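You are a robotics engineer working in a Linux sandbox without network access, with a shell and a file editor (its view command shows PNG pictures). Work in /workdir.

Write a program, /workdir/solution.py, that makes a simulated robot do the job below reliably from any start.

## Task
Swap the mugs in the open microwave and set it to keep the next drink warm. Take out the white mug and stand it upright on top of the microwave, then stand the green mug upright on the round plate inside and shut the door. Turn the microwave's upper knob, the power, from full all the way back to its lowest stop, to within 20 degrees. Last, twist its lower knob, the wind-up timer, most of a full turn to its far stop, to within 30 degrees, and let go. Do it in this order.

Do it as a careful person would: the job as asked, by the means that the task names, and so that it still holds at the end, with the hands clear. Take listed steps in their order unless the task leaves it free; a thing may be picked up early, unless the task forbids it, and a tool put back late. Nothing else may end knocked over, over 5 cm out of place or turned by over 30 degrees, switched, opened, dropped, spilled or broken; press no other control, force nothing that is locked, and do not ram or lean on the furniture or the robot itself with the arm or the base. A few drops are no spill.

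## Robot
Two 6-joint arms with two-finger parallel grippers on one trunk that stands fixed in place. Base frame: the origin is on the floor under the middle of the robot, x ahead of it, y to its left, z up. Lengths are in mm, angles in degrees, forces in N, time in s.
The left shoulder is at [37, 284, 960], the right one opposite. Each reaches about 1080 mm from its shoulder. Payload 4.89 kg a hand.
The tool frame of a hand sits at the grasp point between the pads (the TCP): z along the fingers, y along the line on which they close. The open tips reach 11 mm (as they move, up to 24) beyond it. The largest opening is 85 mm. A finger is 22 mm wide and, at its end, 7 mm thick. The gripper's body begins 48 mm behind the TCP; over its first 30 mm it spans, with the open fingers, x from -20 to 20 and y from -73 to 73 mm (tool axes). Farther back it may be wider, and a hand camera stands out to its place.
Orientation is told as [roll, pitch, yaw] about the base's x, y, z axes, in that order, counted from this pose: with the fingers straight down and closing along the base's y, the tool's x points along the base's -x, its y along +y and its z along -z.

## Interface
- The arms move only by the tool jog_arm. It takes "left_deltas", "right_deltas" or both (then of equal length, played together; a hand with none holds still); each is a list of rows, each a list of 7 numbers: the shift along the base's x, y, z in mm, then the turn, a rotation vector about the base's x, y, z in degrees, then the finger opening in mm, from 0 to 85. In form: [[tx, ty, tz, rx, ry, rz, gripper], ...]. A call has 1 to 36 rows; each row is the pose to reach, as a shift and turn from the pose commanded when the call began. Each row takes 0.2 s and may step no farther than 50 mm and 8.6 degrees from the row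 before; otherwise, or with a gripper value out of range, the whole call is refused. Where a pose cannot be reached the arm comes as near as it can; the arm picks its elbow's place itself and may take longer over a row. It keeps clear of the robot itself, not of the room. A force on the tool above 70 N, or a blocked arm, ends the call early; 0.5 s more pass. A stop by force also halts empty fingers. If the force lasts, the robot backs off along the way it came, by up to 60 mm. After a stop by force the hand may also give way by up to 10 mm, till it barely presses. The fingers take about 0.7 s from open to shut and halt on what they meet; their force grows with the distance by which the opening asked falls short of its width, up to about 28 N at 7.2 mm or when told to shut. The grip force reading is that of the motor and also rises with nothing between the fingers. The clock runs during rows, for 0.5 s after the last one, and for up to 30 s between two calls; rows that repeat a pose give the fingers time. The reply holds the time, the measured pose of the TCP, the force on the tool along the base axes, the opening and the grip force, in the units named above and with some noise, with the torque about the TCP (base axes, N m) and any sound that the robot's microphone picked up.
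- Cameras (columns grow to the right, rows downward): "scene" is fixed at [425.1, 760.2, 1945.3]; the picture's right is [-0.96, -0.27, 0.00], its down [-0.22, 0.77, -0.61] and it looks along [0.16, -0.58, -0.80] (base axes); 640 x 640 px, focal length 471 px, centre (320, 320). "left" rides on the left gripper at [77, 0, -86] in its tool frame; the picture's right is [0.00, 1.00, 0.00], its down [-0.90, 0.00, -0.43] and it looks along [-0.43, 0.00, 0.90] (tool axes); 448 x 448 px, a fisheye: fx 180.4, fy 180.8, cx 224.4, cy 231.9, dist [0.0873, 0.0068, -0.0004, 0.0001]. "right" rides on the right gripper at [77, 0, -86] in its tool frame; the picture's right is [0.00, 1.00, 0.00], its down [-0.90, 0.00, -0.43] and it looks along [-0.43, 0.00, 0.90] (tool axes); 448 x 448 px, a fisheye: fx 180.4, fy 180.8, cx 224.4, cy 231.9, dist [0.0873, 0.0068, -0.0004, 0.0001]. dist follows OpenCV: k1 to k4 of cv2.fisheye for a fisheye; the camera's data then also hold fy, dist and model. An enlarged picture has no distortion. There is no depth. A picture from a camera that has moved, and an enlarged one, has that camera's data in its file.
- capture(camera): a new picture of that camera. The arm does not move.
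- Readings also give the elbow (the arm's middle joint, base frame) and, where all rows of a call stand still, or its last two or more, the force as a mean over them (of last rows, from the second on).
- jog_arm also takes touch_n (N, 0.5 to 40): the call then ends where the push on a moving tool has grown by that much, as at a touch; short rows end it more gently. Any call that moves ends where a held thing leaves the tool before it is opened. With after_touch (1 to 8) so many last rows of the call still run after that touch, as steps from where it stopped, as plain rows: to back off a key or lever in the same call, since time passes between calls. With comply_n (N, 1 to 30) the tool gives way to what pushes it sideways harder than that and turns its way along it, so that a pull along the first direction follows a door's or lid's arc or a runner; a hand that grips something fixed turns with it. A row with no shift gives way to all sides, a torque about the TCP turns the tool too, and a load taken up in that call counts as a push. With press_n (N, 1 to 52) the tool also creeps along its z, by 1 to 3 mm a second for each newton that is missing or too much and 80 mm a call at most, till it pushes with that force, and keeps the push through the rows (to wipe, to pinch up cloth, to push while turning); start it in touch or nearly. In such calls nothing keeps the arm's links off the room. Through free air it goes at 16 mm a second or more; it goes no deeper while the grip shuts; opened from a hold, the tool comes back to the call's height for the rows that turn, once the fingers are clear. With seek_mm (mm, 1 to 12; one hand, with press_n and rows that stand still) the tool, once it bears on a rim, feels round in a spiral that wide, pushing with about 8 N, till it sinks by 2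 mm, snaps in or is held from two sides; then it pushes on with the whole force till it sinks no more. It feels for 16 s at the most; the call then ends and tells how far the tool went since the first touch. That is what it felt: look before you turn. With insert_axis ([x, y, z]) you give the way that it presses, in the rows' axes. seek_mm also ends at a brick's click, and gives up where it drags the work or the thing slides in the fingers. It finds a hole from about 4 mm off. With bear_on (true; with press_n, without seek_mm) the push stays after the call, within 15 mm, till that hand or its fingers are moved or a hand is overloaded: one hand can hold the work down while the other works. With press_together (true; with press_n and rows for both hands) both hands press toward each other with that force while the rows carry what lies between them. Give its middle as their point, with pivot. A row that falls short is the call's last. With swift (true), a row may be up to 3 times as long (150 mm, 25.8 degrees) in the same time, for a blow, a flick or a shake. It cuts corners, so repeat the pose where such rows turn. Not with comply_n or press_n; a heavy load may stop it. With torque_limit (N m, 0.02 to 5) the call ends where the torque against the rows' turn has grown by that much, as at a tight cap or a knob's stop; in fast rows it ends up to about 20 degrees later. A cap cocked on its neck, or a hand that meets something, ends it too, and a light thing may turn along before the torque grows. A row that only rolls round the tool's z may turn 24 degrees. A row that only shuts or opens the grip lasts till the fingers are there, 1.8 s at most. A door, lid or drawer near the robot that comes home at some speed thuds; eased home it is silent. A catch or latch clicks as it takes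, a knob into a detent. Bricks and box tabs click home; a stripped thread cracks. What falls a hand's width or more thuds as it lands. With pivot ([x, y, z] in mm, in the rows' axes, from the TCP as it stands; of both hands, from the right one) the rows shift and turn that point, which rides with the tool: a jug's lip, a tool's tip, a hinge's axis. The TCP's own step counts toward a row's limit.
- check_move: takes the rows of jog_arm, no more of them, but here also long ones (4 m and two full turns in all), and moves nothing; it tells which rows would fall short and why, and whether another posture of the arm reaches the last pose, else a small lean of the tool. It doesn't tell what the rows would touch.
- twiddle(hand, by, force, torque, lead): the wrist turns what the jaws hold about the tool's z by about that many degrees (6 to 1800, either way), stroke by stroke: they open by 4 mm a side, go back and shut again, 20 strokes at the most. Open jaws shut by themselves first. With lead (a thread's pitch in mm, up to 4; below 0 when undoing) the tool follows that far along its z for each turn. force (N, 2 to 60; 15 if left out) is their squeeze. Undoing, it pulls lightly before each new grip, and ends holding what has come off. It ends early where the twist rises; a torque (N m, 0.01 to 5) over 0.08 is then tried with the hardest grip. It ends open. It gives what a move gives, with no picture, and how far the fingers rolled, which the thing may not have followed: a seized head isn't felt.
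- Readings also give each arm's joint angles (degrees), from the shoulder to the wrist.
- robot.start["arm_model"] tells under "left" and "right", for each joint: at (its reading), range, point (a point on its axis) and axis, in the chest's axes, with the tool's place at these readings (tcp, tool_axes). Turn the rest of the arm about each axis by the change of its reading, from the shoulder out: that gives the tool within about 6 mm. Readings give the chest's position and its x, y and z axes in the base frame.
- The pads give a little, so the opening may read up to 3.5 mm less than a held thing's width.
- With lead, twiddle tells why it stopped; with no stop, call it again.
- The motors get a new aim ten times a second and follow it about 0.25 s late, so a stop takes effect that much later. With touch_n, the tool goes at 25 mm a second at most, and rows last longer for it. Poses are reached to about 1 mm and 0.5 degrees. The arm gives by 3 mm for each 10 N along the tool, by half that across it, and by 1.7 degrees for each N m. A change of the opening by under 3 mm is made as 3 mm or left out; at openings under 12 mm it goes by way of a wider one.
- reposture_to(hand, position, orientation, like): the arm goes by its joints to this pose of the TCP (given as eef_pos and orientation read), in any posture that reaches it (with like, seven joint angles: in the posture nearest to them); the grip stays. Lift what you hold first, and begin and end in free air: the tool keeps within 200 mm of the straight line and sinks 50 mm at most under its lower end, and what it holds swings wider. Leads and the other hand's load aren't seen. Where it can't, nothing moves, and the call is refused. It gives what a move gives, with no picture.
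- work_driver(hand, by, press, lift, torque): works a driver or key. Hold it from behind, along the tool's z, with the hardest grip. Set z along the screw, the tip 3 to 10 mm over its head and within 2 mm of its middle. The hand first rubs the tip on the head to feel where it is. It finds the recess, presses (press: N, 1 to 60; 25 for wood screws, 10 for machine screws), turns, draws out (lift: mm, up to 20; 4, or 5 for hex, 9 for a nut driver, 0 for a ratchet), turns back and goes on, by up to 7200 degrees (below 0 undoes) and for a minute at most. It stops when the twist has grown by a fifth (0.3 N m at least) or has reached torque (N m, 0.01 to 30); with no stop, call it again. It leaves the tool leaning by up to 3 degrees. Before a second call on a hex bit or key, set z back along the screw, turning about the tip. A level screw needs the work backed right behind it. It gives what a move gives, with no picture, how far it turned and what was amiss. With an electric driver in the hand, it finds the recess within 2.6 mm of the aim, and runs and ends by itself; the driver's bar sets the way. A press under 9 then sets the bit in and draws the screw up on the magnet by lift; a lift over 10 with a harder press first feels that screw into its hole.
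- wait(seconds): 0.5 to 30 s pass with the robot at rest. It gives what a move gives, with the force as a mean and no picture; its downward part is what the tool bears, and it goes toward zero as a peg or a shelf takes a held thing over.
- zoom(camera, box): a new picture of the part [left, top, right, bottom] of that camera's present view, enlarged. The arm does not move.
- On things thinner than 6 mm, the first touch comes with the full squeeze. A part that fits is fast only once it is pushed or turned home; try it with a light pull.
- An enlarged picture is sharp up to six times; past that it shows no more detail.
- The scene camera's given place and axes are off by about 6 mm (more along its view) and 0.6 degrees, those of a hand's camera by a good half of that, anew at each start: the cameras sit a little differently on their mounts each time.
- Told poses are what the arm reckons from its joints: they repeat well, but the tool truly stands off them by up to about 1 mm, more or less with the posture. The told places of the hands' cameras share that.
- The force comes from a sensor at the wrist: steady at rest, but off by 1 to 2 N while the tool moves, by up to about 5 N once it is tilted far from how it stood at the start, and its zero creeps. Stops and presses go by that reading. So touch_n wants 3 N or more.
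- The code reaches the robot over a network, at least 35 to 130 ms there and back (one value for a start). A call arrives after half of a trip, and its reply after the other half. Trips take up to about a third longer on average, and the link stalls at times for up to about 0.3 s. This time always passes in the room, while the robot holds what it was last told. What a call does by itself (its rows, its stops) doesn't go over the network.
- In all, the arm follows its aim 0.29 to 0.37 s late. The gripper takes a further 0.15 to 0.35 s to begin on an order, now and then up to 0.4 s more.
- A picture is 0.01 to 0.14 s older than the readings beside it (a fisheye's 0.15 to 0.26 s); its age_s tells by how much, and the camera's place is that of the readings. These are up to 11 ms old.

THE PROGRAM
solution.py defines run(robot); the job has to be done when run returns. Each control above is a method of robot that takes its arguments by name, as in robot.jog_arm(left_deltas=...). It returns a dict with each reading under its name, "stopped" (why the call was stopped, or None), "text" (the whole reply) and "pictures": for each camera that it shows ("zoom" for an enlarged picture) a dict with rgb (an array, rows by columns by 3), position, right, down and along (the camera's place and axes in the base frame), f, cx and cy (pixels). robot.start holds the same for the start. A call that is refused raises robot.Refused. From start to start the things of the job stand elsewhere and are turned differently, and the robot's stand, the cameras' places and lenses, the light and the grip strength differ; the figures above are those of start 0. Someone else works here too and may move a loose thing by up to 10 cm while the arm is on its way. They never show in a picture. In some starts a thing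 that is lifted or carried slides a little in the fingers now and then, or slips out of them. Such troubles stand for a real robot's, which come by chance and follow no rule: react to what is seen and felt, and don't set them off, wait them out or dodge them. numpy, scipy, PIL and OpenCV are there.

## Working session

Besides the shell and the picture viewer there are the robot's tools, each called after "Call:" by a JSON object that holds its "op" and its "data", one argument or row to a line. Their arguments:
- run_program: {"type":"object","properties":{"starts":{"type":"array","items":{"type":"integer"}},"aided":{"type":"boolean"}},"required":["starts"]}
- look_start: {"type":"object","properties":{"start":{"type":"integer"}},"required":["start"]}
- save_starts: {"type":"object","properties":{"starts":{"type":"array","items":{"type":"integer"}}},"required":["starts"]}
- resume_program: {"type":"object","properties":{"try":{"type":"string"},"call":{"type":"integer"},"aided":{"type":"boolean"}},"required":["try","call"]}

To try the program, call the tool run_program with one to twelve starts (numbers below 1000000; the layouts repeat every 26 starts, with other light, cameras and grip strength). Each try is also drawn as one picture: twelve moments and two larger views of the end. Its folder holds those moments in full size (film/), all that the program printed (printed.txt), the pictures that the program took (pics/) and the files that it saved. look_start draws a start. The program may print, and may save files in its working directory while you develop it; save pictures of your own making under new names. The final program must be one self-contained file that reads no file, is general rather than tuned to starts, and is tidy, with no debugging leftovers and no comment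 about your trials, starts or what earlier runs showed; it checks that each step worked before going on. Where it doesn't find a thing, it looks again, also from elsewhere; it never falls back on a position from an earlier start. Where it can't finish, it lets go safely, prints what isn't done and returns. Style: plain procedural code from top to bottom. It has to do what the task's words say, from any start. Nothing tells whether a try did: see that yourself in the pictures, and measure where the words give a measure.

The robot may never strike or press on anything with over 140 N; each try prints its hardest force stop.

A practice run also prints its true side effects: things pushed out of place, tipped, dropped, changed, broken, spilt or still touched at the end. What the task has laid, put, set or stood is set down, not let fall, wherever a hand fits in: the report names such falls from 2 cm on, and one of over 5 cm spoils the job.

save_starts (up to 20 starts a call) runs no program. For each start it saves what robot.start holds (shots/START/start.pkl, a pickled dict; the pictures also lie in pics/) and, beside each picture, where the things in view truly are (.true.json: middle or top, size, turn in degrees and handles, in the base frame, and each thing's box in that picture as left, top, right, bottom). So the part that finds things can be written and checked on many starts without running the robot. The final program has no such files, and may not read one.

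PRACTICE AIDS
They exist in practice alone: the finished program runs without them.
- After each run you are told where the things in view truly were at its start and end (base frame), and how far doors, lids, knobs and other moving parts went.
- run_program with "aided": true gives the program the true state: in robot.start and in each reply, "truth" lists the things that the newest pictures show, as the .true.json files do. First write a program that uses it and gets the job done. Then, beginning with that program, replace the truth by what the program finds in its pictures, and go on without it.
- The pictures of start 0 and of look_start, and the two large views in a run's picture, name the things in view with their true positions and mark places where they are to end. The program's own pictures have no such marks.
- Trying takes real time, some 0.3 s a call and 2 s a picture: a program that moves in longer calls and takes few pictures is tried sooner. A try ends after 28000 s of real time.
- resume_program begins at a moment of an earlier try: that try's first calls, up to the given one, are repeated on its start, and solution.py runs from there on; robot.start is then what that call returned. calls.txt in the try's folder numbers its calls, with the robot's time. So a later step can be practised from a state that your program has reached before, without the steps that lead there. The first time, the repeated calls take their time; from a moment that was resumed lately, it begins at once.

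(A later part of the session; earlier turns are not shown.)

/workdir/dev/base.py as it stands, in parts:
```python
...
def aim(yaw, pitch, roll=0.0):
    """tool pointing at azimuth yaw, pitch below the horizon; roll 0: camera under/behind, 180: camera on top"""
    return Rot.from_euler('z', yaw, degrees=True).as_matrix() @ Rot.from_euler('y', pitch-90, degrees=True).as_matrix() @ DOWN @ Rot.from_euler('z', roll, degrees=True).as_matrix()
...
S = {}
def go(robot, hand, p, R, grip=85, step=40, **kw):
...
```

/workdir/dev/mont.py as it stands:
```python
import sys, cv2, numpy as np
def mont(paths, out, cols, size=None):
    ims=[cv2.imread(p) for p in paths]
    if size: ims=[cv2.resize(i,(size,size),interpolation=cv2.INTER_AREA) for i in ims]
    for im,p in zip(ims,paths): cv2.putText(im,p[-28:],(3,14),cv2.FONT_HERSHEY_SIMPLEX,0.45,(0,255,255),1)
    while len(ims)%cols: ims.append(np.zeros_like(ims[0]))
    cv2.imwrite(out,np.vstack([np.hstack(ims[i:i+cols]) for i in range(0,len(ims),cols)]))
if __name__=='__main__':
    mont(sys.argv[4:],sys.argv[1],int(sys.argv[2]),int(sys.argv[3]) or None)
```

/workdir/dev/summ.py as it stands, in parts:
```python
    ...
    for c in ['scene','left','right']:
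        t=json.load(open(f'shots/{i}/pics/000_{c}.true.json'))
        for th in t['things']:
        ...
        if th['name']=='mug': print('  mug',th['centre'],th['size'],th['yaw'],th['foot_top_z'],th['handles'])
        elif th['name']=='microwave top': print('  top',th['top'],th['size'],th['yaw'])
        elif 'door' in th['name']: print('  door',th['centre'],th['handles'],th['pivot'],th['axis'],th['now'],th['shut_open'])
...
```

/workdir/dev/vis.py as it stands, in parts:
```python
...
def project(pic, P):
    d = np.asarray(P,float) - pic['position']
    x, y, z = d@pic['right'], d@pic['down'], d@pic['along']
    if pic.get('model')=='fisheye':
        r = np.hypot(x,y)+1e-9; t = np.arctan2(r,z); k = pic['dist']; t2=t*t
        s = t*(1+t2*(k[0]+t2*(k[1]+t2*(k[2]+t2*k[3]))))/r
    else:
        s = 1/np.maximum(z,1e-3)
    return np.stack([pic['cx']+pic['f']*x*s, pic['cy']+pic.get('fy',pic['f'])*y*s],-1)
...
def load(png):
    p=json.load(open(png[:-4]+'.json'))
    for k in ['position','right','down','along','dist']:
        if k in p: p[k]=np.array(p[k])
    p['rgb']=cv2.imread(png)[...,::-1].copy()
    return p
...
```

View /workdir/dev/m1.png

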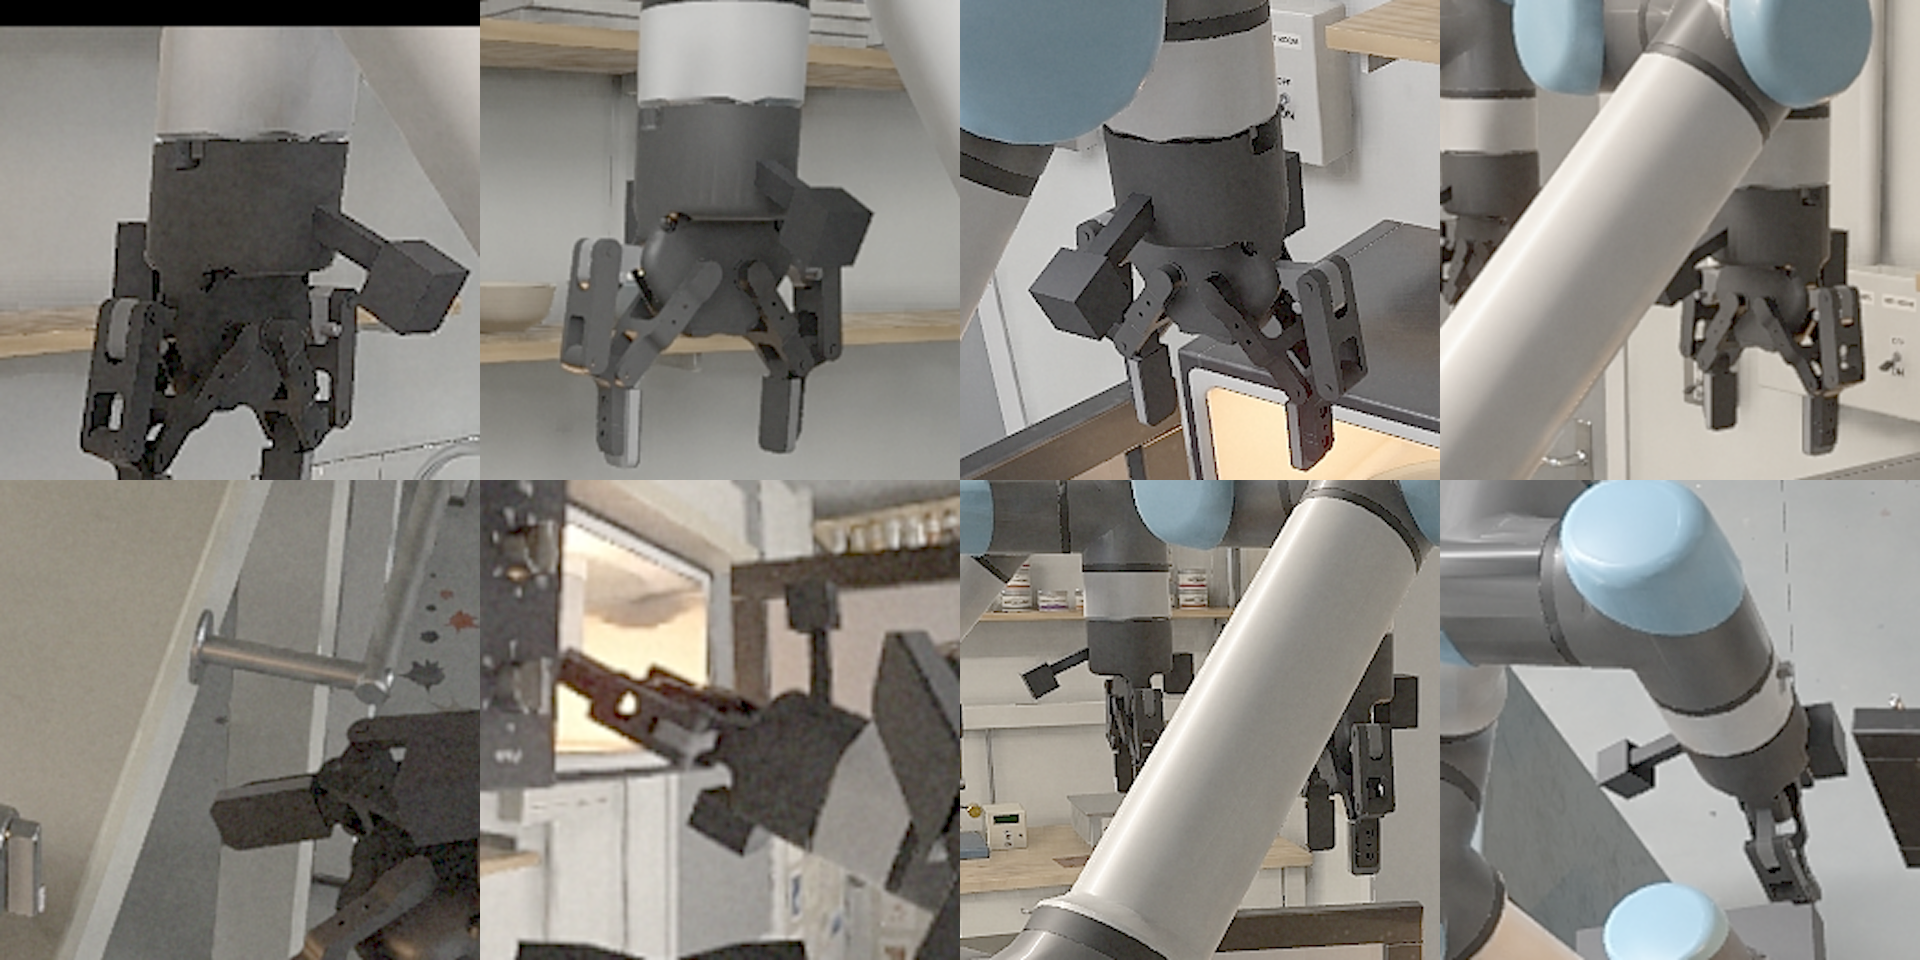

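```bash
cd /workdir && cat > dev/wire.py <<'E'
import sys; sys.path.insert(0,'dev')
from vis import *
import itertools
def top_of(i):
    for c in ['scene','left','right']:
        for th in json.load(open(f'shots/{i}/pics/000_{c}.true.json'))['things']:
            if th['name']=='microwave top': return np.array(th['top'])
def edges(lo,hi):
    c=np.array(list(itertools.product(*zip(lo,hi))),float)
    return [(c[i],c[j]) for i in range(8) for j in range(i) if bin(i^j).count('1')==1]
def model(off):
    E=edges((686,-30,992),(1010,430,1250))+edges((654,-30,992),(686,82,1250))+edges((686,90,1013),(980,404,1219))
    a=np.radians(100); al=np.array([-np.sin(a),-np.cos(a),0]); out=np.array([-np.cos(a),np.sin(a),0])
    f=lambda p: np.array([654,428,0])+p[0]*al+p[1]*out+np.array([0,0,p[2]])
    E+=[(f(p),f(q)) for p,q in edges((-2,-30,992),(344,0,1250))+[(np.array([316,38,1030]),np.array([316,38,1212]))]]
    E+=edges((620,-1000,950),(1270,550,980))+edges((1050,-1000,1470),(1270,450,1495))
    return [(p+off,q+off) for p,q in E]
def draw(pic,E,s=1.5,g=0.6):
    im=cv2.resize(pic['rgb'][...,::-1],None,fx=s,fy=s,interpolation=cv2.INTER_CUBIC); im=(255*(im/255.)**g).astype(np.uint8)
    for p,q in E:
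        P=p+(q-p)*np.linspace(0,1,60)[:,None]
        P=P[(P-pic['position'])@pic['along']>30]
        for u,v in (project(pic,P)+0.5)*s-0.5:
            if 0<=u<im.shape[1]-1 and 0<=v<im.shape[0]-1: im[int(round(v)),int(round(u))]=(0,255,0)
    return im
if __name__=='__main__':
    ims=[draw(load(f'shots/{i}/pics/000_scene.png'),model(top_of(i)-[848,200,1250]),1.4) for i in [2,9,6,18]]
    cv2.imwrite('dev/m1.png',np.vstack([np.hstack(ims[:2]),np.hstack(ims[2:])]))
E
python3 dev/wire.py
```

```text
(no output)
```

View /workdir/dev/m1.png

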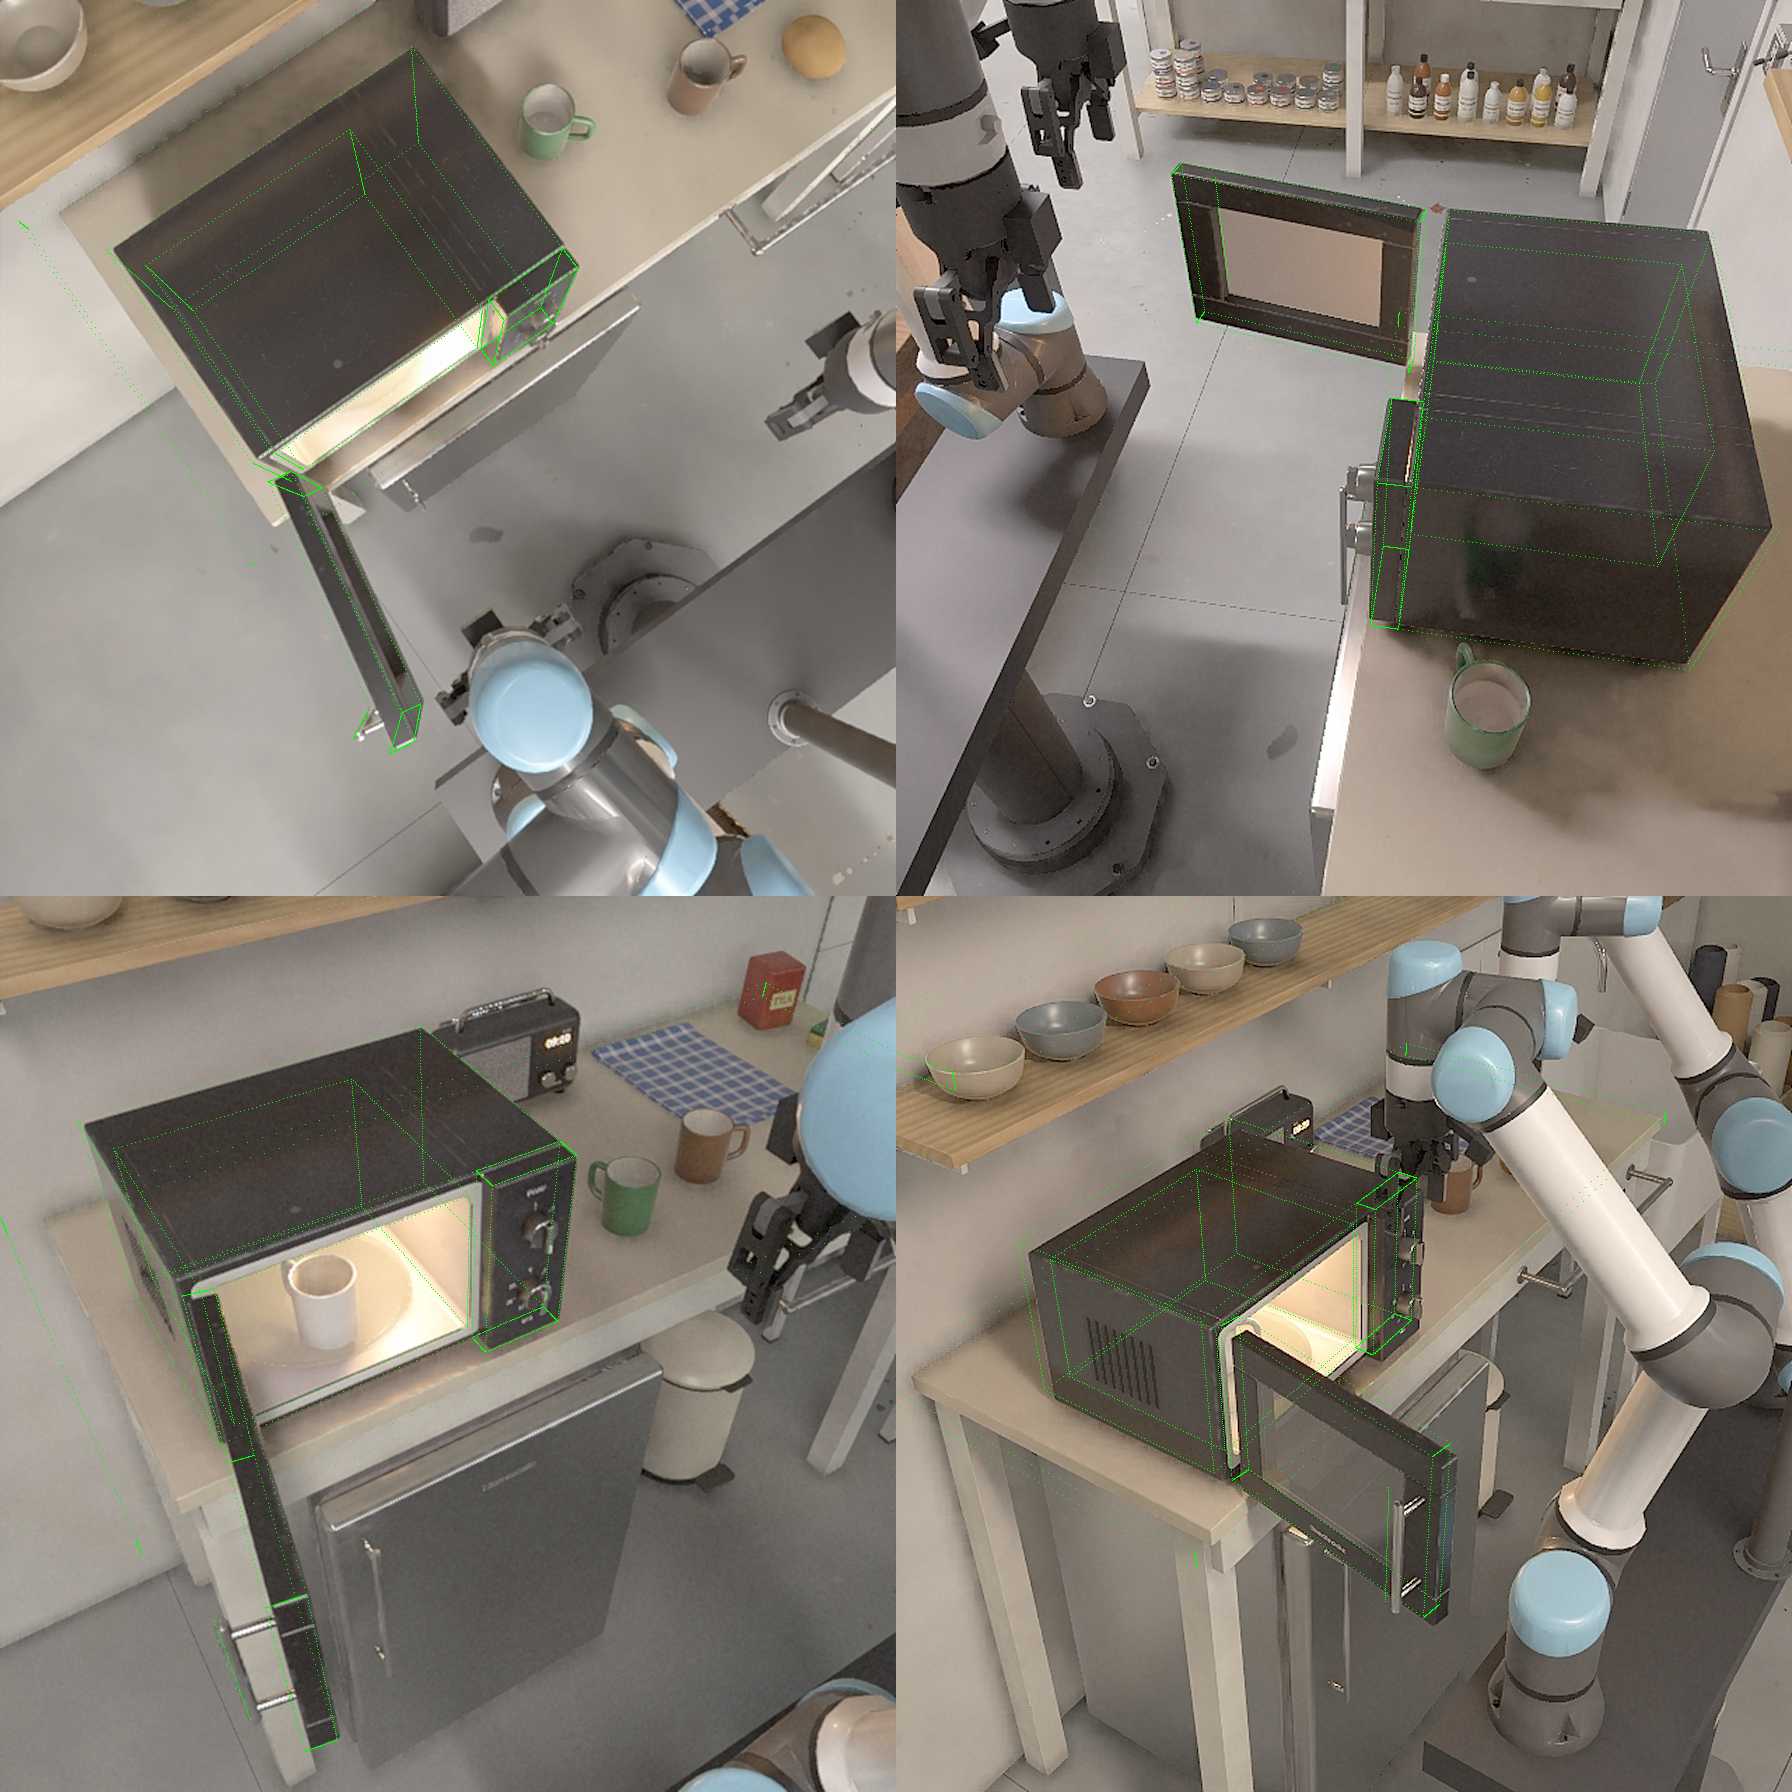

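```bash
cd /workdir && cat > dev/truth.py <<'E'
import json, numpy as np
def truth(i):
    T={}
    for c in ['scene','left','right']:
        for th in json.load(open(f'/workdir/shots/{i%26}/pics/000_{c}.true.json'))['things']:
            T.setdefault((th['name'],tuple(th.get('centre',th.get('top')))),th)
    out={}
    for th in T.values():
        if th['name']=='microwave top': out['O']=np.array(th['top'])+[686-848,47,-270]
    for th in T.values():
        if th['name']=='mug':
            a=np.radians(th['yaw']); b=np.array(th['centre'])-[19.5*np.cos(a),19.5*np.sin(a),45]
            k='white' if b[2]>1000 else 'red' if abs(b[1]-out['O'][1]+667)<8 and th['yaw']==-110 else 'green'
            out[k]=np.r_[b,th['yaw']]
    return out
E
cat > dev/feas.py <<'E'
import sys; sys.path.insert(0,'dev')
import numpy as np, itertools
from truth import truth
UP=np.array([0,0,1.])
def axes(P):
    a,p,r=np.radians(P[:,3:6]).T
    z=np.stack([np.cos(p)*np.cos(a),np.cos(p)*np.sin(a),-np.sin(p)],1)
    y=np.stack([-np.sin(a),np.cos(a),0*a],1); x=np.cross(y,z)
    c,s=np.cos(r)[:,None],np.sin(r)[:,None]
    return np.stack([c*x+s*y,c*y-s*x,z],2)
def chain(hand,P,R,flip):
    m=np.array([1,1 if hand=='left' else -1,1.]); base=np.array([60,420,960.])
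    z=R[:,:,2]*m; x=R[:,:,0]*m; c=P[:,:3]*m-242*z-base
    r=np.hypot(c[:,0],c[:,1]); az=np.arctan2(c[:,1],c[:,0])+np.arcsin(134/np.maximum(r,134))
    u=np.stack([np.cos(az),np.sin(az),0*az],1); n=np.cross(u,UP)
    dot=lambda a,b:(a*b).sum(1)
    q6=np.arccos(np.clip(dot(z,n),-1,1))*(-1 if flip else 1)
    sg=-1 if flip else 1
    th=np.arctan2(-sg*dot(z,u),-sg*z[:,2]); w=u*np.cos(th)[:,None]-UP*np.sin(th)[:,None]
    a,b=dot(c-100*w,u),(c-100*w)[:,2]
    q4=np.arccos(np.clip((a*a+b*b-425**2-392**2)/(2*425*392),-1,1)); q2=np.arctan2(a,b)-np.arctan2(392*np.sin(q4),425+392*np.cos(q4))
    q=np.degrees(np.stack([-az,q2,q4,q2+q4-th,q6,np.arctan2(dot(np.cross(w,x),z),-dot(w,x))],1)); q[:,3]=(q[:,3]+76.5)%360-76.5
    ok=(r>150)&(q>=[-165,-90,15,-62,-165,-172]).all(1)&(q<=[165,107,158,268,165,172]).all(1)&(np.abs(q[:,4])>15)
    el=425*(u*np.sin(q2)[:,None]+UP*np.cos(q2)[:,None]); w1=c-100*w-127*n
    links=[(0*n+20*UP,0*n+20*UP,60,1),(38*n,158*n,60,3),(138*n,el+138*n,52,8),(el+27*n,el+147*n,57,3),(el+7*n,w1,40,14),(w1-20*n,w1+127*n,40,7),(c-100*w,c+10*w,40,5),(c-20*z,c+100*z,40,6)]
    pts=np.concatenate([p[:,None]+(q_-p)[:,None]*np.linspace(0,1,k)[:,None] for p,q_,_,k in links],1)
    return q,ok,(pts+base)*m,np.concatenate([[r_]*k for _,_,r_,k in links])
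HAND=np.array([[(-11,42.5,-27),(11,56.5,11)],[(-19,40,-95),(19,75,-29)],[(-19,25,-70),(19,40,-43)],[(-20,0,-65),(20,40,-48)],[(-28,0,-80),(28,30,-65)],[(-38,0,-140),(38,20,-80)],[(66,0,-112),(97,13,-83)],[(-57,0,-119),(-28,18,-81)]],float)
HP=np.array([c for lo,hi in HAND for c in itertools.product((lo[0],hi[0]),(-hi[1],hi[1]),(lo[2],hi[2]))])
def gap(p,B):
    d=np.maximum(B[:,0]-p[...,None,:],p[...,None,:]-B[:,1])
    return (np.linalg.norm(np.maximum(d,0),axis=-1)+np.minimum(d.max(-1),0)).min(-1)
OVEN=np.array([[(0,-277,0),(324,-157,270)],[(0,157,0),(324,183,270)],[(0,-277,239),(324,183,270)],[(0,-277,0),(324,183,33)],[(294,-277,0),(324,183,270)],[(-32,-277,0),(0,-165,270)],[(-62,-243,75),(0,-199,216)],[(-70,-1300,-900),(600,240,0)],[(320,-1300,450),(600,300,800)]],float)
DOOR=np.array([[(-2,-31,12),(346,0,270)],[(308,0,45),(324,46,235)]],float)
def world(p,O,door=100):
    p=p-O; a=np.radians(door); d=p-[-32,181,0]
    dl=np.stack([-d[...,0]*np.sin(a)-d[...,1]*np.cos(a),-d[...,0]*np.cos(a)+d[...,1]*np.sin(a),d[...,2]],-1)
    rr=np.hypot(p[...,0]-148,p[...,1])-124; zz=p[...,2]-54
    return np.minimum(np.minimum(gap(p,OVEN),gap(dl,DOOR)),np.maximum(rr,zz))
HANDLE=np.array([(42,73.5),(50,73.5),(58,73.5),(66,70),(71,64),(72.5,56),(72.5,48),(72.5,40),(70,32),(64,26),(56,22),(49,19),(42,17)])
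def mugpts(m):
    a=np.radians(m[3]); t=np.radians(np.arange(0,360,15))
    h=np.stack([HANDLE[:,0]*np.cos(a),HANDLE[:,0]*np.sin(a),HANDLE[:,1]],1)
    return h+m[:3]
def own(P,R,m):
    loc=np.einsum('nkj,nji->nki',mugpts(m)[None]-P[:,None,:3],R); loc[...,1]=np.abs(loc[...,1])
    return gap(loc,HAND).min(1)-5.5
def clear(hand,P,flip,O):
    R=axes(P); q,ok,pts,rad=chain(hand,P,R,flip)
    g=np.minimum((world(pts,O)-rad).min(1),world(P[:,None,:3]+np.einsum('nij,kj->nki',R,HP),O).min(1))
    return np.where(ok,g,-99)
def study(O,m,fam):
    res=[]
    for hand in ['left','right']:
      for flip,roll in fam:
        G=np.array(list(itertools.product(range(-45,46,5),range(5,46,5),[43,47,51,60,68,74,78,81,84,87,90,93])),float)
        a=np.radians(G[:,0]); p=np.radians(G[:,1])
        P=np.c_[m[0]-3*np.cos(a),m[1]-3*np.sin(a),m[2]+G[:,2],G[:,0],G[:,1],0*a+roll]
        R=axes(P)
        o=np.min([own(P-np.c_[R[:,:,2]*d,0*R[:,:,2]],R,m) for d in (0,8,16,24,32,45,60)],0)
        ov=np.minimum(90-(G[:,2]-11/np.cos(p)),22)
        k=np.where(o>1.5)[0]
        if not len(k): continue
        c=clear(hand,P[k],flip,O); k=k[c>5]
        if not len(k): continue
        c=np.min([clear(hand,P[k]-np.c_[R[k,:,2]*d,0*R[k,:,2]],flip,O) for d in (0,25,50)],0); k=k[c>5]; c=c[c>5]
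        if not len(k): continue
        s=np.minimum(ov[k],20)+np.minimum(c,12)*0.3+np.minimum(o[k],5)*0.5; b=s.argmax()
        res.append((s[b],f"{hand[0]}{'F' if flip else 'U'}{roll} ov{ov[k[b]]:.0f} c{c[b]:.0f} o{o[k[b]]:.0f} y{G[k[b],0]:.0f} p{G[k[b],1]:.0f} z{G[k[b],2]:.0f} n{len(k)}"))
    return res
if __name__=='__main__':
  for i in range(26):
    T=truth(i); O=T['O']; m=T['white']
    print(i,O[:2],np.round(m[:2]-O[:2]),m[3],' | '.join(r for s,r in study(O,m,[(False,0),(True,180),(True,0)])))
E
time python3 dev/feas.py
```

```text
0 [686. 247.] [119.  -4.] 36.0 lU0 ov22 c14 o31 y10 p15 z68 n118 | lF180 ov22 c11 o32 y10 p5 z68 n21 | lF0 ov22 c10 o34 y15 p20 z74 n8
1 [686. 447.] [174.  50.] 5.0 lU0 ov20 c7 o40 y20 p15 z81 n10 | lF180 ov22 c5 o39 y20 p5 z60 n2
2 [686. 247.] [190. -52.] 180.0 lU0 ov8 c9 o3 y0 p10 z93 n3
3 [686. 247.] [120. -24.] -89.0 lU0 ov22 c13 o6 y5 p25 z47 n18 | lF180 ov22 c11 o7 y5 p15 z47 n12
4 [536. 297.] [110.  20.] -172.0 lU0 ov14 c11 o2 y15 p15 z87 n10 | lF0 ov8 c5 o3 y30 p10 z93 n1 | rU0 ov14 c12 o2 y0 p15 z87 n10
5 [ 586. -253.] [160. -55.] -147.0 rU0 ov11 c7 o2 y-30 p10 z90 n5
6 [686. 447.] [70.  6.] 18.0 lU0 ov22 c13 o42 y0 p15 z43 n586 | lF180 ov22 c13 o44 y5 p5 z43 n140 | lF0 ov22 c13 o37 y0 p25 z78 n135
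7 [736. 497.] [131.  35.] -17.0 lU0 ov22 c10 o38 y10 p30 z43 n37 | lF180 ov22 c10 o28 y15 p5 z68 n19
8 [536. 297.] [ 95. -36.] -81.0 lU0 ov22 c13 o6 y0 p15 z47 n79 | lF180 ov22 c16 o6 y0 p5 z47 n48 | lF0 ov22 c12 o7 y15 p20 z47 n25 | rU0 ov22 c14 o13 y-30 p15 z68 n109
9 [686. 247.] [140. -34.] -43.0 lU0 ov22 c13 o19 y15 p25 z47 n41 | lF180 ov22 c10 o17 y5 p5 z68 n11
10 [486. 347.] [ 88. -10.] 34.0 lU0 ov22 c12 o34 y0 p30 z43 n344 | lF180 ov22 c12 o34 y5 p5 z43 n89 | lF0 ov22 c23 o42 y15 p30 z43 n90 | rU0 ov22 c18 o11 y-20 p15 z68 n134
11 [ 635. -103.] [190. -30.] 32.0 rU0 ov11 c7 o17 y-20 p10 z90 n4
12 [ 635. -103.] [180.  37.] -156.0 rU0 ov8 c9 o3 y-5 p10 z93 n3
13 [686. 247.] [171. -32.] 171.0 lU0 ov8 c9 o3 y5 p10 z93 n3
14 [686. 247.] [151.  99.] -93.0 lU0 ov8 c6 o2 y45 p10 z93 n1
15 [686. 247.] [190. -56.] 103.0 lU0 ov8 c9 o4 y0 p10 z93 n2
16 [686. 247.] [195. -15.] -89.0 lU0 ov11 c7 o2 y20 p10 z90 n4
17 [686. 247.] [134. -60.] 87.0 lU0 ov22 c13 o6 y0 p25 z51 n17 | lF180 ov22 c7 o6 y-5 p10 z51 n5
18 [536. 297.] [148.  23.] -138.0 lU0 ov8 c9 o3 y35 p10 z93 n5
19 [686. 247.] [74. 43.] -78.0 lU0 ov22 c17 o7 y20 p10 z47 n53 | lF180 ov22 c17 o7 y20 p5 z47 n28 | lF0 ov22 c17 o7 y20 p15 z47 n40 | rU0 ov22 c27 o7 y0 p15 z47 n54
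20 [536. 297.] [145.  49.] -23.0 lU0 ov20 c7 o18 y25 p15 z81 n14 | lF180 ov22 c8 o17 y25 p5 z60 n2
21 [686. 247.] [128.  15.] 116.0 lU0 ov22 c11 o4 y15 p25 z47 n21 | lF180 ov22 c7 o5 y20 p10 z51 n3
22 [736. 397.] [150.  76.] -11.0 lU0 ov20 c7 o23 y30 p15 z81 n11 | lF180 ov22 c8 o22 y30 p5 z60 n2
23 [686. 247.] [ 95. -48.] -4.0 lU0 ov22 c14 o46 y0 p10 z74 n256 | lF180 ov22 c12 o49 y0 p5 z43 n69 | lF0 ov22 c15 o44 y5 p30 z51 n58 | rU0 ov22 c17 o34 y-25 p20 z60 n63
24 [686. 447.] [200.   2.] -88.0 lU0 ov11 c7 o3 y25 p10 z90 n6
25 [586. 347.] [138.  64.] -131.0 lU0 ov8 c9 o3 y40 p10 z93 n4
real	0m53.234s
user	0m51.279s
sys	0m1.812s
```

```bash
cd /workdir && cat dev/base.py > solution.py && cat >> solution.py <<'E'
def snap(robot, cam, box=None, name=''):
    r = robot.capture(camera=cam) if box is None else robot.zoom(camera=cam, box=box)
    print(name, [(t['centre'],t['yaw'],t['tilt']) for t in r.get('truth',[]) if t['name']=='mug'], [t.get('now') for t in r.get('truth',[]) if 'turntable' in t['name']])
    return r['pictures'][cam if box is None else 'zoom']
def still(robot):
    S['r']=r=robot.wait(seconds=0.6); print('   still F',r['left_contact_force'],'M',r['left_moment'],'w',r['left_gripper_width'],r['left_grasp_force'],r['left_eef_pos'],r['left_orientation'])
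def run(robot):
    S['r']=robot.start
    R=aim(0,10); z=R[:,2]
    go(robot,'right',[450,-300,1400],aim(0,90))
    go(robot,'left',[500,200,1300],aim(0,40))
    go(robot,'left',[620,195,1170],aim(0,20))
    snap(robot,'left'); snap(robot,'left',[144,140,304,300])
    T=np.array([875.5-3,195,1032+93])
    go(robot,'left',T-150*z,R)
    snap(robot,'left'); snap(robot,'left',[144,140,304,300])
    go(robot,'left',T-60*z,R,step=20)
    snap(robot,'left')
    still(robot)
    go(robot,'left',T,R,step=5,touch_n=5)
    still(robot)
    snap(robot,'left')
    print(go(robot,'left',T,R,grip=0)['text'])
    still(robot)
    snap(robot,'left')
    go(robot,'left',T+[0,0,6],R,grip=0,step=3)
    still(robot)
    snap(robot,'left')
    go(robot,'left',[600,220,1150],R,grip=0,step=20)
    still(robot)
    snap(robot,'left')
    go(robot,'left',[580,200,1380],R,grip=0,step=30)
    still(robot)
    snap(robot,'left')
    go(robot,'left',[780,200,1370],R,grip=0,step=30)
    still(robot)
    snap(robot,'left'); snap(robot,'scene')
    print(go(robot,'left',[780,200,1330],R,grip=0,step=3,touch_n=4)['text'])
    still(robot)
    snap(robot,'left')
    p=np.array(S['r']['left_eef_pos'])
    go(robot,'left',p,R,grip=85)
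    still(robot)
    go(robot,'left',p-120*z,R,grip=85,step=15)
    snap(robot,'left'); snap(robot,'scene')
E
```

```text
(no output)
```

Call:
{"op": "run_program", "data": {
  "starts": [2],
  "aided": true
}}

```text
start 2: the program ran to its end; ended at 42 s after 38 calls; force stops 0; side effects: none; picture: runs/005_start2/film.png
truly, at the start (base frame, mm): mug middle [856.0, 195.0, 1077.0], turned 180.0 degrees; microwave top top [848.0, 200.0, 1250.0], turned -90.0 degrees; mug middle [894.0, -201.0, 1025.0], turned -136.0 degrees; microwave plate top [834.0, 247.0, 1032.0], turned -90.0 degrees; microwave door middle [482.0, 444.0, 1121.0], turned to 100.0 degrees (shut 0.0, open 100.0); microwave power dial middle [640.0, 26.0, 1174.0], turned to 180.0 degrees (shut 0.0, open 180.0); microwave timer dial middle [640.0, 26.0, 1077.0], turned to 0.0 degrees (shut 0.0, open 300.0)
truly, at the end (base frame, mm): mug middle [765.0, 200.0, 1295.0], turned 180.0 degrees; microwave top top [848.0, 200.0, 1250.0], turned -90.0 degrees; mug middle [894.0, -201.0, 1025.0], turned -136.0 degrees; microwave plate top [834.0, 247.0, 1032.0], turned -90.0 degrees; microwave door middle [482.0, 444.0, 1121.0], turned to 100.0 degrees (shut 0.0, open 100.0); microwave power dial middle [640.0, 26.0, 1174.0], turned to 180.0 degrees (shut 0.0, open 180.0); microwave timer dial middle [640.0, 26.0, 1077.0], turned to 0.0 degrees (shut 0.0, open 300.0); microwave turntable middle [834.0, 247.0, 1028.0], turned to 0.1 degrees (shut 0.0, open 90.0)
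truly, parts that move: microwave door turns from 0 (shut) to 100 (open) degrees: 100 at the start, 100 to 100 on the way, 100 at the end; microwave power dial turns from 0 (shut) to 180 (open) degrees: 180 at the start, 180 to 180 on the way, 180 at the end; microwave timer dial turns from 0 (shut) to 300 (open) degrees: 0 at the start, 0 to 0 on the way, 0 at the end; microwave turntable turns from 0 (shut) to 90 (open) degrees: -0 at the start, -0 to 0.1 on the way, 0.1 at the end
180.0, 0), ([894.0, -201.0, 1025.0], -136.0, 0)] [0.1]
left to [ 780  200 1370] -> [780.6, 200.0, 1370.1] [9.9, 14.6, 0.0, 83.8, 178.2, 99.8, 1.9] stop None F [-3.9, -0.7, 1.5] M [-0.01, 0.57, 0.18] w 78.1 t 31.0 []
   still F [-4.1, -0.5, 2.0] M [-0.02, 0.64, 0.18] w 78.1 27.0 [780.7, 200.0, 1369.7] [-0.8, -80.0, 0.9]
 [([765.0, 200.0, 1321.0], 180.0, 0), ([894.0, -201.0, 1025.0], -136.0, 0)] [0.1]
 [([765.0, 200.0, 1321.0], 180.0, 0), ([894.0, -201.0, 1025.0], -136.0, 0)] [0.1]
left to [ 780  200 1330] -> [780.0, 200.0, 1343.8] [9.9, 15.3, 0.0, 87.0, 182.3, 99.8, 1.8] stop stopped in row 12 (left hand): the force on the tool changed by as much as was asked; the commanded pose now lies on the row's line, as far along as the tool got F [-3.7, -1.0, 4.8] M [0.02, 0.72, 0.23] w 78.1 t 35.3 []
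time: 35.3
left_eef_pos: [780.0, 200.0, 1343.8]
left_orientation: [-0.8, -80.2, 0.8]
left_contact_force: [-3.7, -1.0, 4.8]
left_moment: [0.02, 0.72, 0.23]
left_gripper_width: 78.1
left_grasp_force: 26.8
left_joint angles: [9.9, 15.3, 0.0, 87.0, 182.3, 99.8, 1.8]
left_elbow: [169.1, 394.0, 1370.0]
right_eef_pos: [449.9, -299.7, 1400.0]
right_orientation: [0.0, 0.0, -0.1]
right_contact_force: [0.2, -0.1, -0.1]
right_moment: [0.01, 0.03, 0.0]
right_gripper_width: 85.1
right_grasp_force: 0.1
right_joint angles: [-2.0, -1.4, 0.0, 50.4, 49.0, 90.0, -1.9]
right_elbow: [50.0, -413.0, 1385.1]
left joints allow a turn about the tool's z of: [170.0, -170.0]
chest position: [-0.2, 0.2, 959.9]
chest axes: [[1.0, 0.0, 0.0], [0.0, 1.0, 0.0], [0.0, 0.0, 1.0]]
stopped in row 12 (left hand): the force on the tool changed by as much as was asked; the commanded pose now lies on the row's line, as far along as the tool got
   still F [-3.6, -0.8, 5.3] M [0.02, 0.74, 0.21] w 78.1 26.8 [779.9, 200.0, 1343.8] [-0.8, -80.2, 0.8]
 [([765.0, 200.0, 1295.0], 180.0, 0), ([894.0, -201.0, 1025.0], -136.0, 0)] [0.1]
left to [ 780.  200. 1344.] -> [779.9, 200.0, 1343.9] [9.9, 15.2, 0.0, 86.8, 181.6, 99.8, 1.6] stop None F [-4.0, -0.4, 4.7] M [-0.01, 0.64, 0.18] w 85.1 t 38.1 []
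   still F [-3.9, -0.4, 4.8] M [0.0, 0.65, 0.18] w 85.1 0.1 [780.0, 200.0, 1343.9] [0.9, -79.8, -0.8]
left to [ 662.  200. 1365.] -> [662.2, 200.1, 1364.4] [12.8, 0.2, 0.0, 101.1, 181.0, 102.6, 2.1] stop None F [-4.1, -0.1, 4.7] M [-0.01, 0.63, 0.14] w 85.1 t 41.8 []
 [([765.0, 200.0, 1295.0], 180.0, 0), ([894.0, -201.0, 1025.0], -136.0, 0)] [0.1]
 [([765.0, 200.0, 1295.0], 180.0, 0), ([894.0, -201.0, 1025.0], -136.0, 0)] [0.1]
```

```bash
cd /workdir && grep -v '^left_\|^right_\|^chest' runs/005_start2/printed.txt | head -32 | cut -c1-250; python3 dev/mont.py dev/m1.png 4 448 $(ls runs/005_start2/pics/*.png | grep -v 000_ | head -12) 
```

```text
right to [ 450 -300 1400] -> [450.0, -300.0, 1400.1] [-2.2, -1.4, 0.0, 50.4, 49.0, 89.8, -2.2] stop None F [0.1, 0.3, -0.2] M [-0.06, 0.03, 0.0] w 85.1 t 1.9 []
left to [ 500  200 1300] -> [499.6, 200.0, 1300.7] [17.5, -20.4, 0.0, 107.0, 135.0, 103.4, 11.4] stop None F [-2.4, -0.5, 2.9] M [0.02, 0.13, 0.11] w 85.1 t 4.0 []
left to [ 620  195 1170] -> [619.6, 194.5, 1169.5] [14.6, 3.0, 0.0, 122.1, 194.4, 103.6, 5.1] stop None F [-4.1, -0.8, 4.4] M [0.01, 0.46, 0.21] w 85.1 t 5.7 []
 [([856.0, 195.0, 1077.0], 180.0, 0), ([894.0, -201.0, 1025.0], -136.0, 0)] [-0.0]
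 [([856.0, 195.0, 1077.0], 180.0, 0), ([894.0, -201.0, 1025.0], -136.0, 0)] [-0.0]
left to [ 725.  195. 1151.] -> [725.3, 195.6, 1150.8] [11.6, 21.4, 0.0, 110.7, 212.1, 101.5, 2.1] stop None F [-4.1, -0.6, 4.7] M [-0.01, 0.65, 0.22] w 85.1 t 7.4 []
 [([856.0, 195.0, 1077.0], 180.0, 0), ([894.0, -201.0, 1025.0], -136.0, 0)] [-0.0]
 [([856.0, 195.0, 1077.0], 180.0, 0), ([894.0, -201.0, 1025.0], -136.0, 0)] [-0.0]
left to [ 813.  195. 1135.] -> [813.2, 195.3, 1135.3] [9.8, 31.4, 0.0, 97.1, 208.5, 99.8, 1.8] stop None F [-4.0, -0.4, 4.3] M [-0.02, 0.58, 0.17] w 85.1 t 9.3 []
 [([856.0, 195.0, 1077.0], 180.0, 0), ([894.0, -201.0, 1025.0], -136.0, 0)] [-0.0]
   still F [-4.1, -0.2, 4.3] M [-0.03, 0.58, 0.13] w 85.1 0.0 [813.1, 195.4, 1135.1] [-0.6, -80.1, 0.8]
left to [ 872.  195. 1125.] -> [872.6, 194.6, 1125.4] [8.8, 38.1, 0.0, 86.8, 204.4, 98.3, 1.3] stop None F [-4.6, -0.6, 5.2] M [-0.02, 0.7, 0.19] w 85.1 t 13.8 []
   still F [-4.6, -0.8, 5.3] M [-0.02, 0.71, 0.22] w 85.1 0.1 [872.4, 194.5, 1125.5] [1.0, -79.7, -1.4]
 [([856.0, 195.0, 1077.0], 180.0, 0), ([894.0, -201.0, 1025.0], -136.0, 0)] [-0.0]
left to [ 872.  195. 1125.] -> [871.8, 194.8, 1125.9] [8.9, 38.3, 0.0, 86.8, 205.1, 98.8, 1.7] stop None F [-3.3, -0.4, 5.4] M [0.08, 0.74, 0.26] w 78.1 t 16.8 []
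time: 16.8
left joints allow a turn about the tool's z of: [170.0, -170.0]
the left forearm leant on something, up to 10 N
   still F [-4.1, -1.0, 5.0] M [0.0, 0.66, 0.28] w 78.1 26.9 [871.9, 194.7, 1125.9] [-0.7, -80.2, 0.7]
 [([856.0, 195.0, 1077.0], 180.0, 0), ([894.0, -201.0, 1025.0], -136.0, 0)] [0.1]
left to [ 872.  195. 1131.] -> [873.6, 195.6, 1129.2] [8.8, 38.1, 0.0, 86.4, 204.5, 98.7, 1.7] stop None F [-3.9, -0.6, 2.0] M [0.0, 0.63, 0.2] w 78.1 t 19.2 []
   still F [-3.8, -0.5, 1.8] M [0.0, 0.62, 0.19] w 78.1 26.6 [873.5, 195.5, 1129.5] [-0.7, -80.1, 0.8]
 [([858.0, 195.0, 1081.0], 180.0, 0), ([894.0, -201.0, 1025.0], -136.0, 0)] [0.1]
left to [ 600  220 1150] -> [599.7, 220.3, 1149.9] [11.8, 7.0, 0.0, 130.2, 216.9, 101.7, 2.0] stop None F [-3.3, -0.7, 2.3] M [0.0, 0.7, 0.22] w 78.1 t 23.9 []
   still F [-3.3, -0.3, 1.9] M [0.0, 0.64, 0.16] w 78.1 26.8 [600.0, 220.0, 1150.1] [0.9, -79.9, -0.8]
 [([584.0, 220.0, 1102.0], 180.0, 0), ([894.0, -201.0, 1025.0], -136.0, 0)] [0.1]
left to [ 580  200 1380] -> [579.3, 199.8, 1380.1] [16.1, -10.3, 0.0, 108.1, 177.3, 105.8, 2.7] stop None F [-3.6, -0.5, 1.4] M [0.0, 0.55, 0.17] w 78.1 t 27.5 []
   still F [-3.6, -0.5, 1.4] M [-0.01, 0.56, 0.17] w 78.1 27.0 [579.3, 199.8, 1379.9] [0.8, -79.9, -0.8]
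 [([564.0, 200.0, 1332.0], 180.0, 0), ([894.0, -201.0, 1025.0], -136.0, 0)] [0.1]
left to [ 780  200 1370] -> [780.6, 200.0, 1370.1] [9.9, 14.6, 0.0, 83.8, 178.2, 99.8, 1.9] stop None F [-3.9, -0.7, 1.5] M [-0.01, 0.57, 0.18] w 78.1 t 31.0 []
   still F [-4.1, -0.5, 2.0] M [-0.02, 0.64, 0.18] w 78.1 27.0 [780.7, 200.0, 1369.7] [-0.8, -80.0, 0.9]
 [([765.0, 200.0, 1321.0], 180.0, 0), ([894.0, -201.0, 1025.0], -136.0, 0)] [0.1]
```

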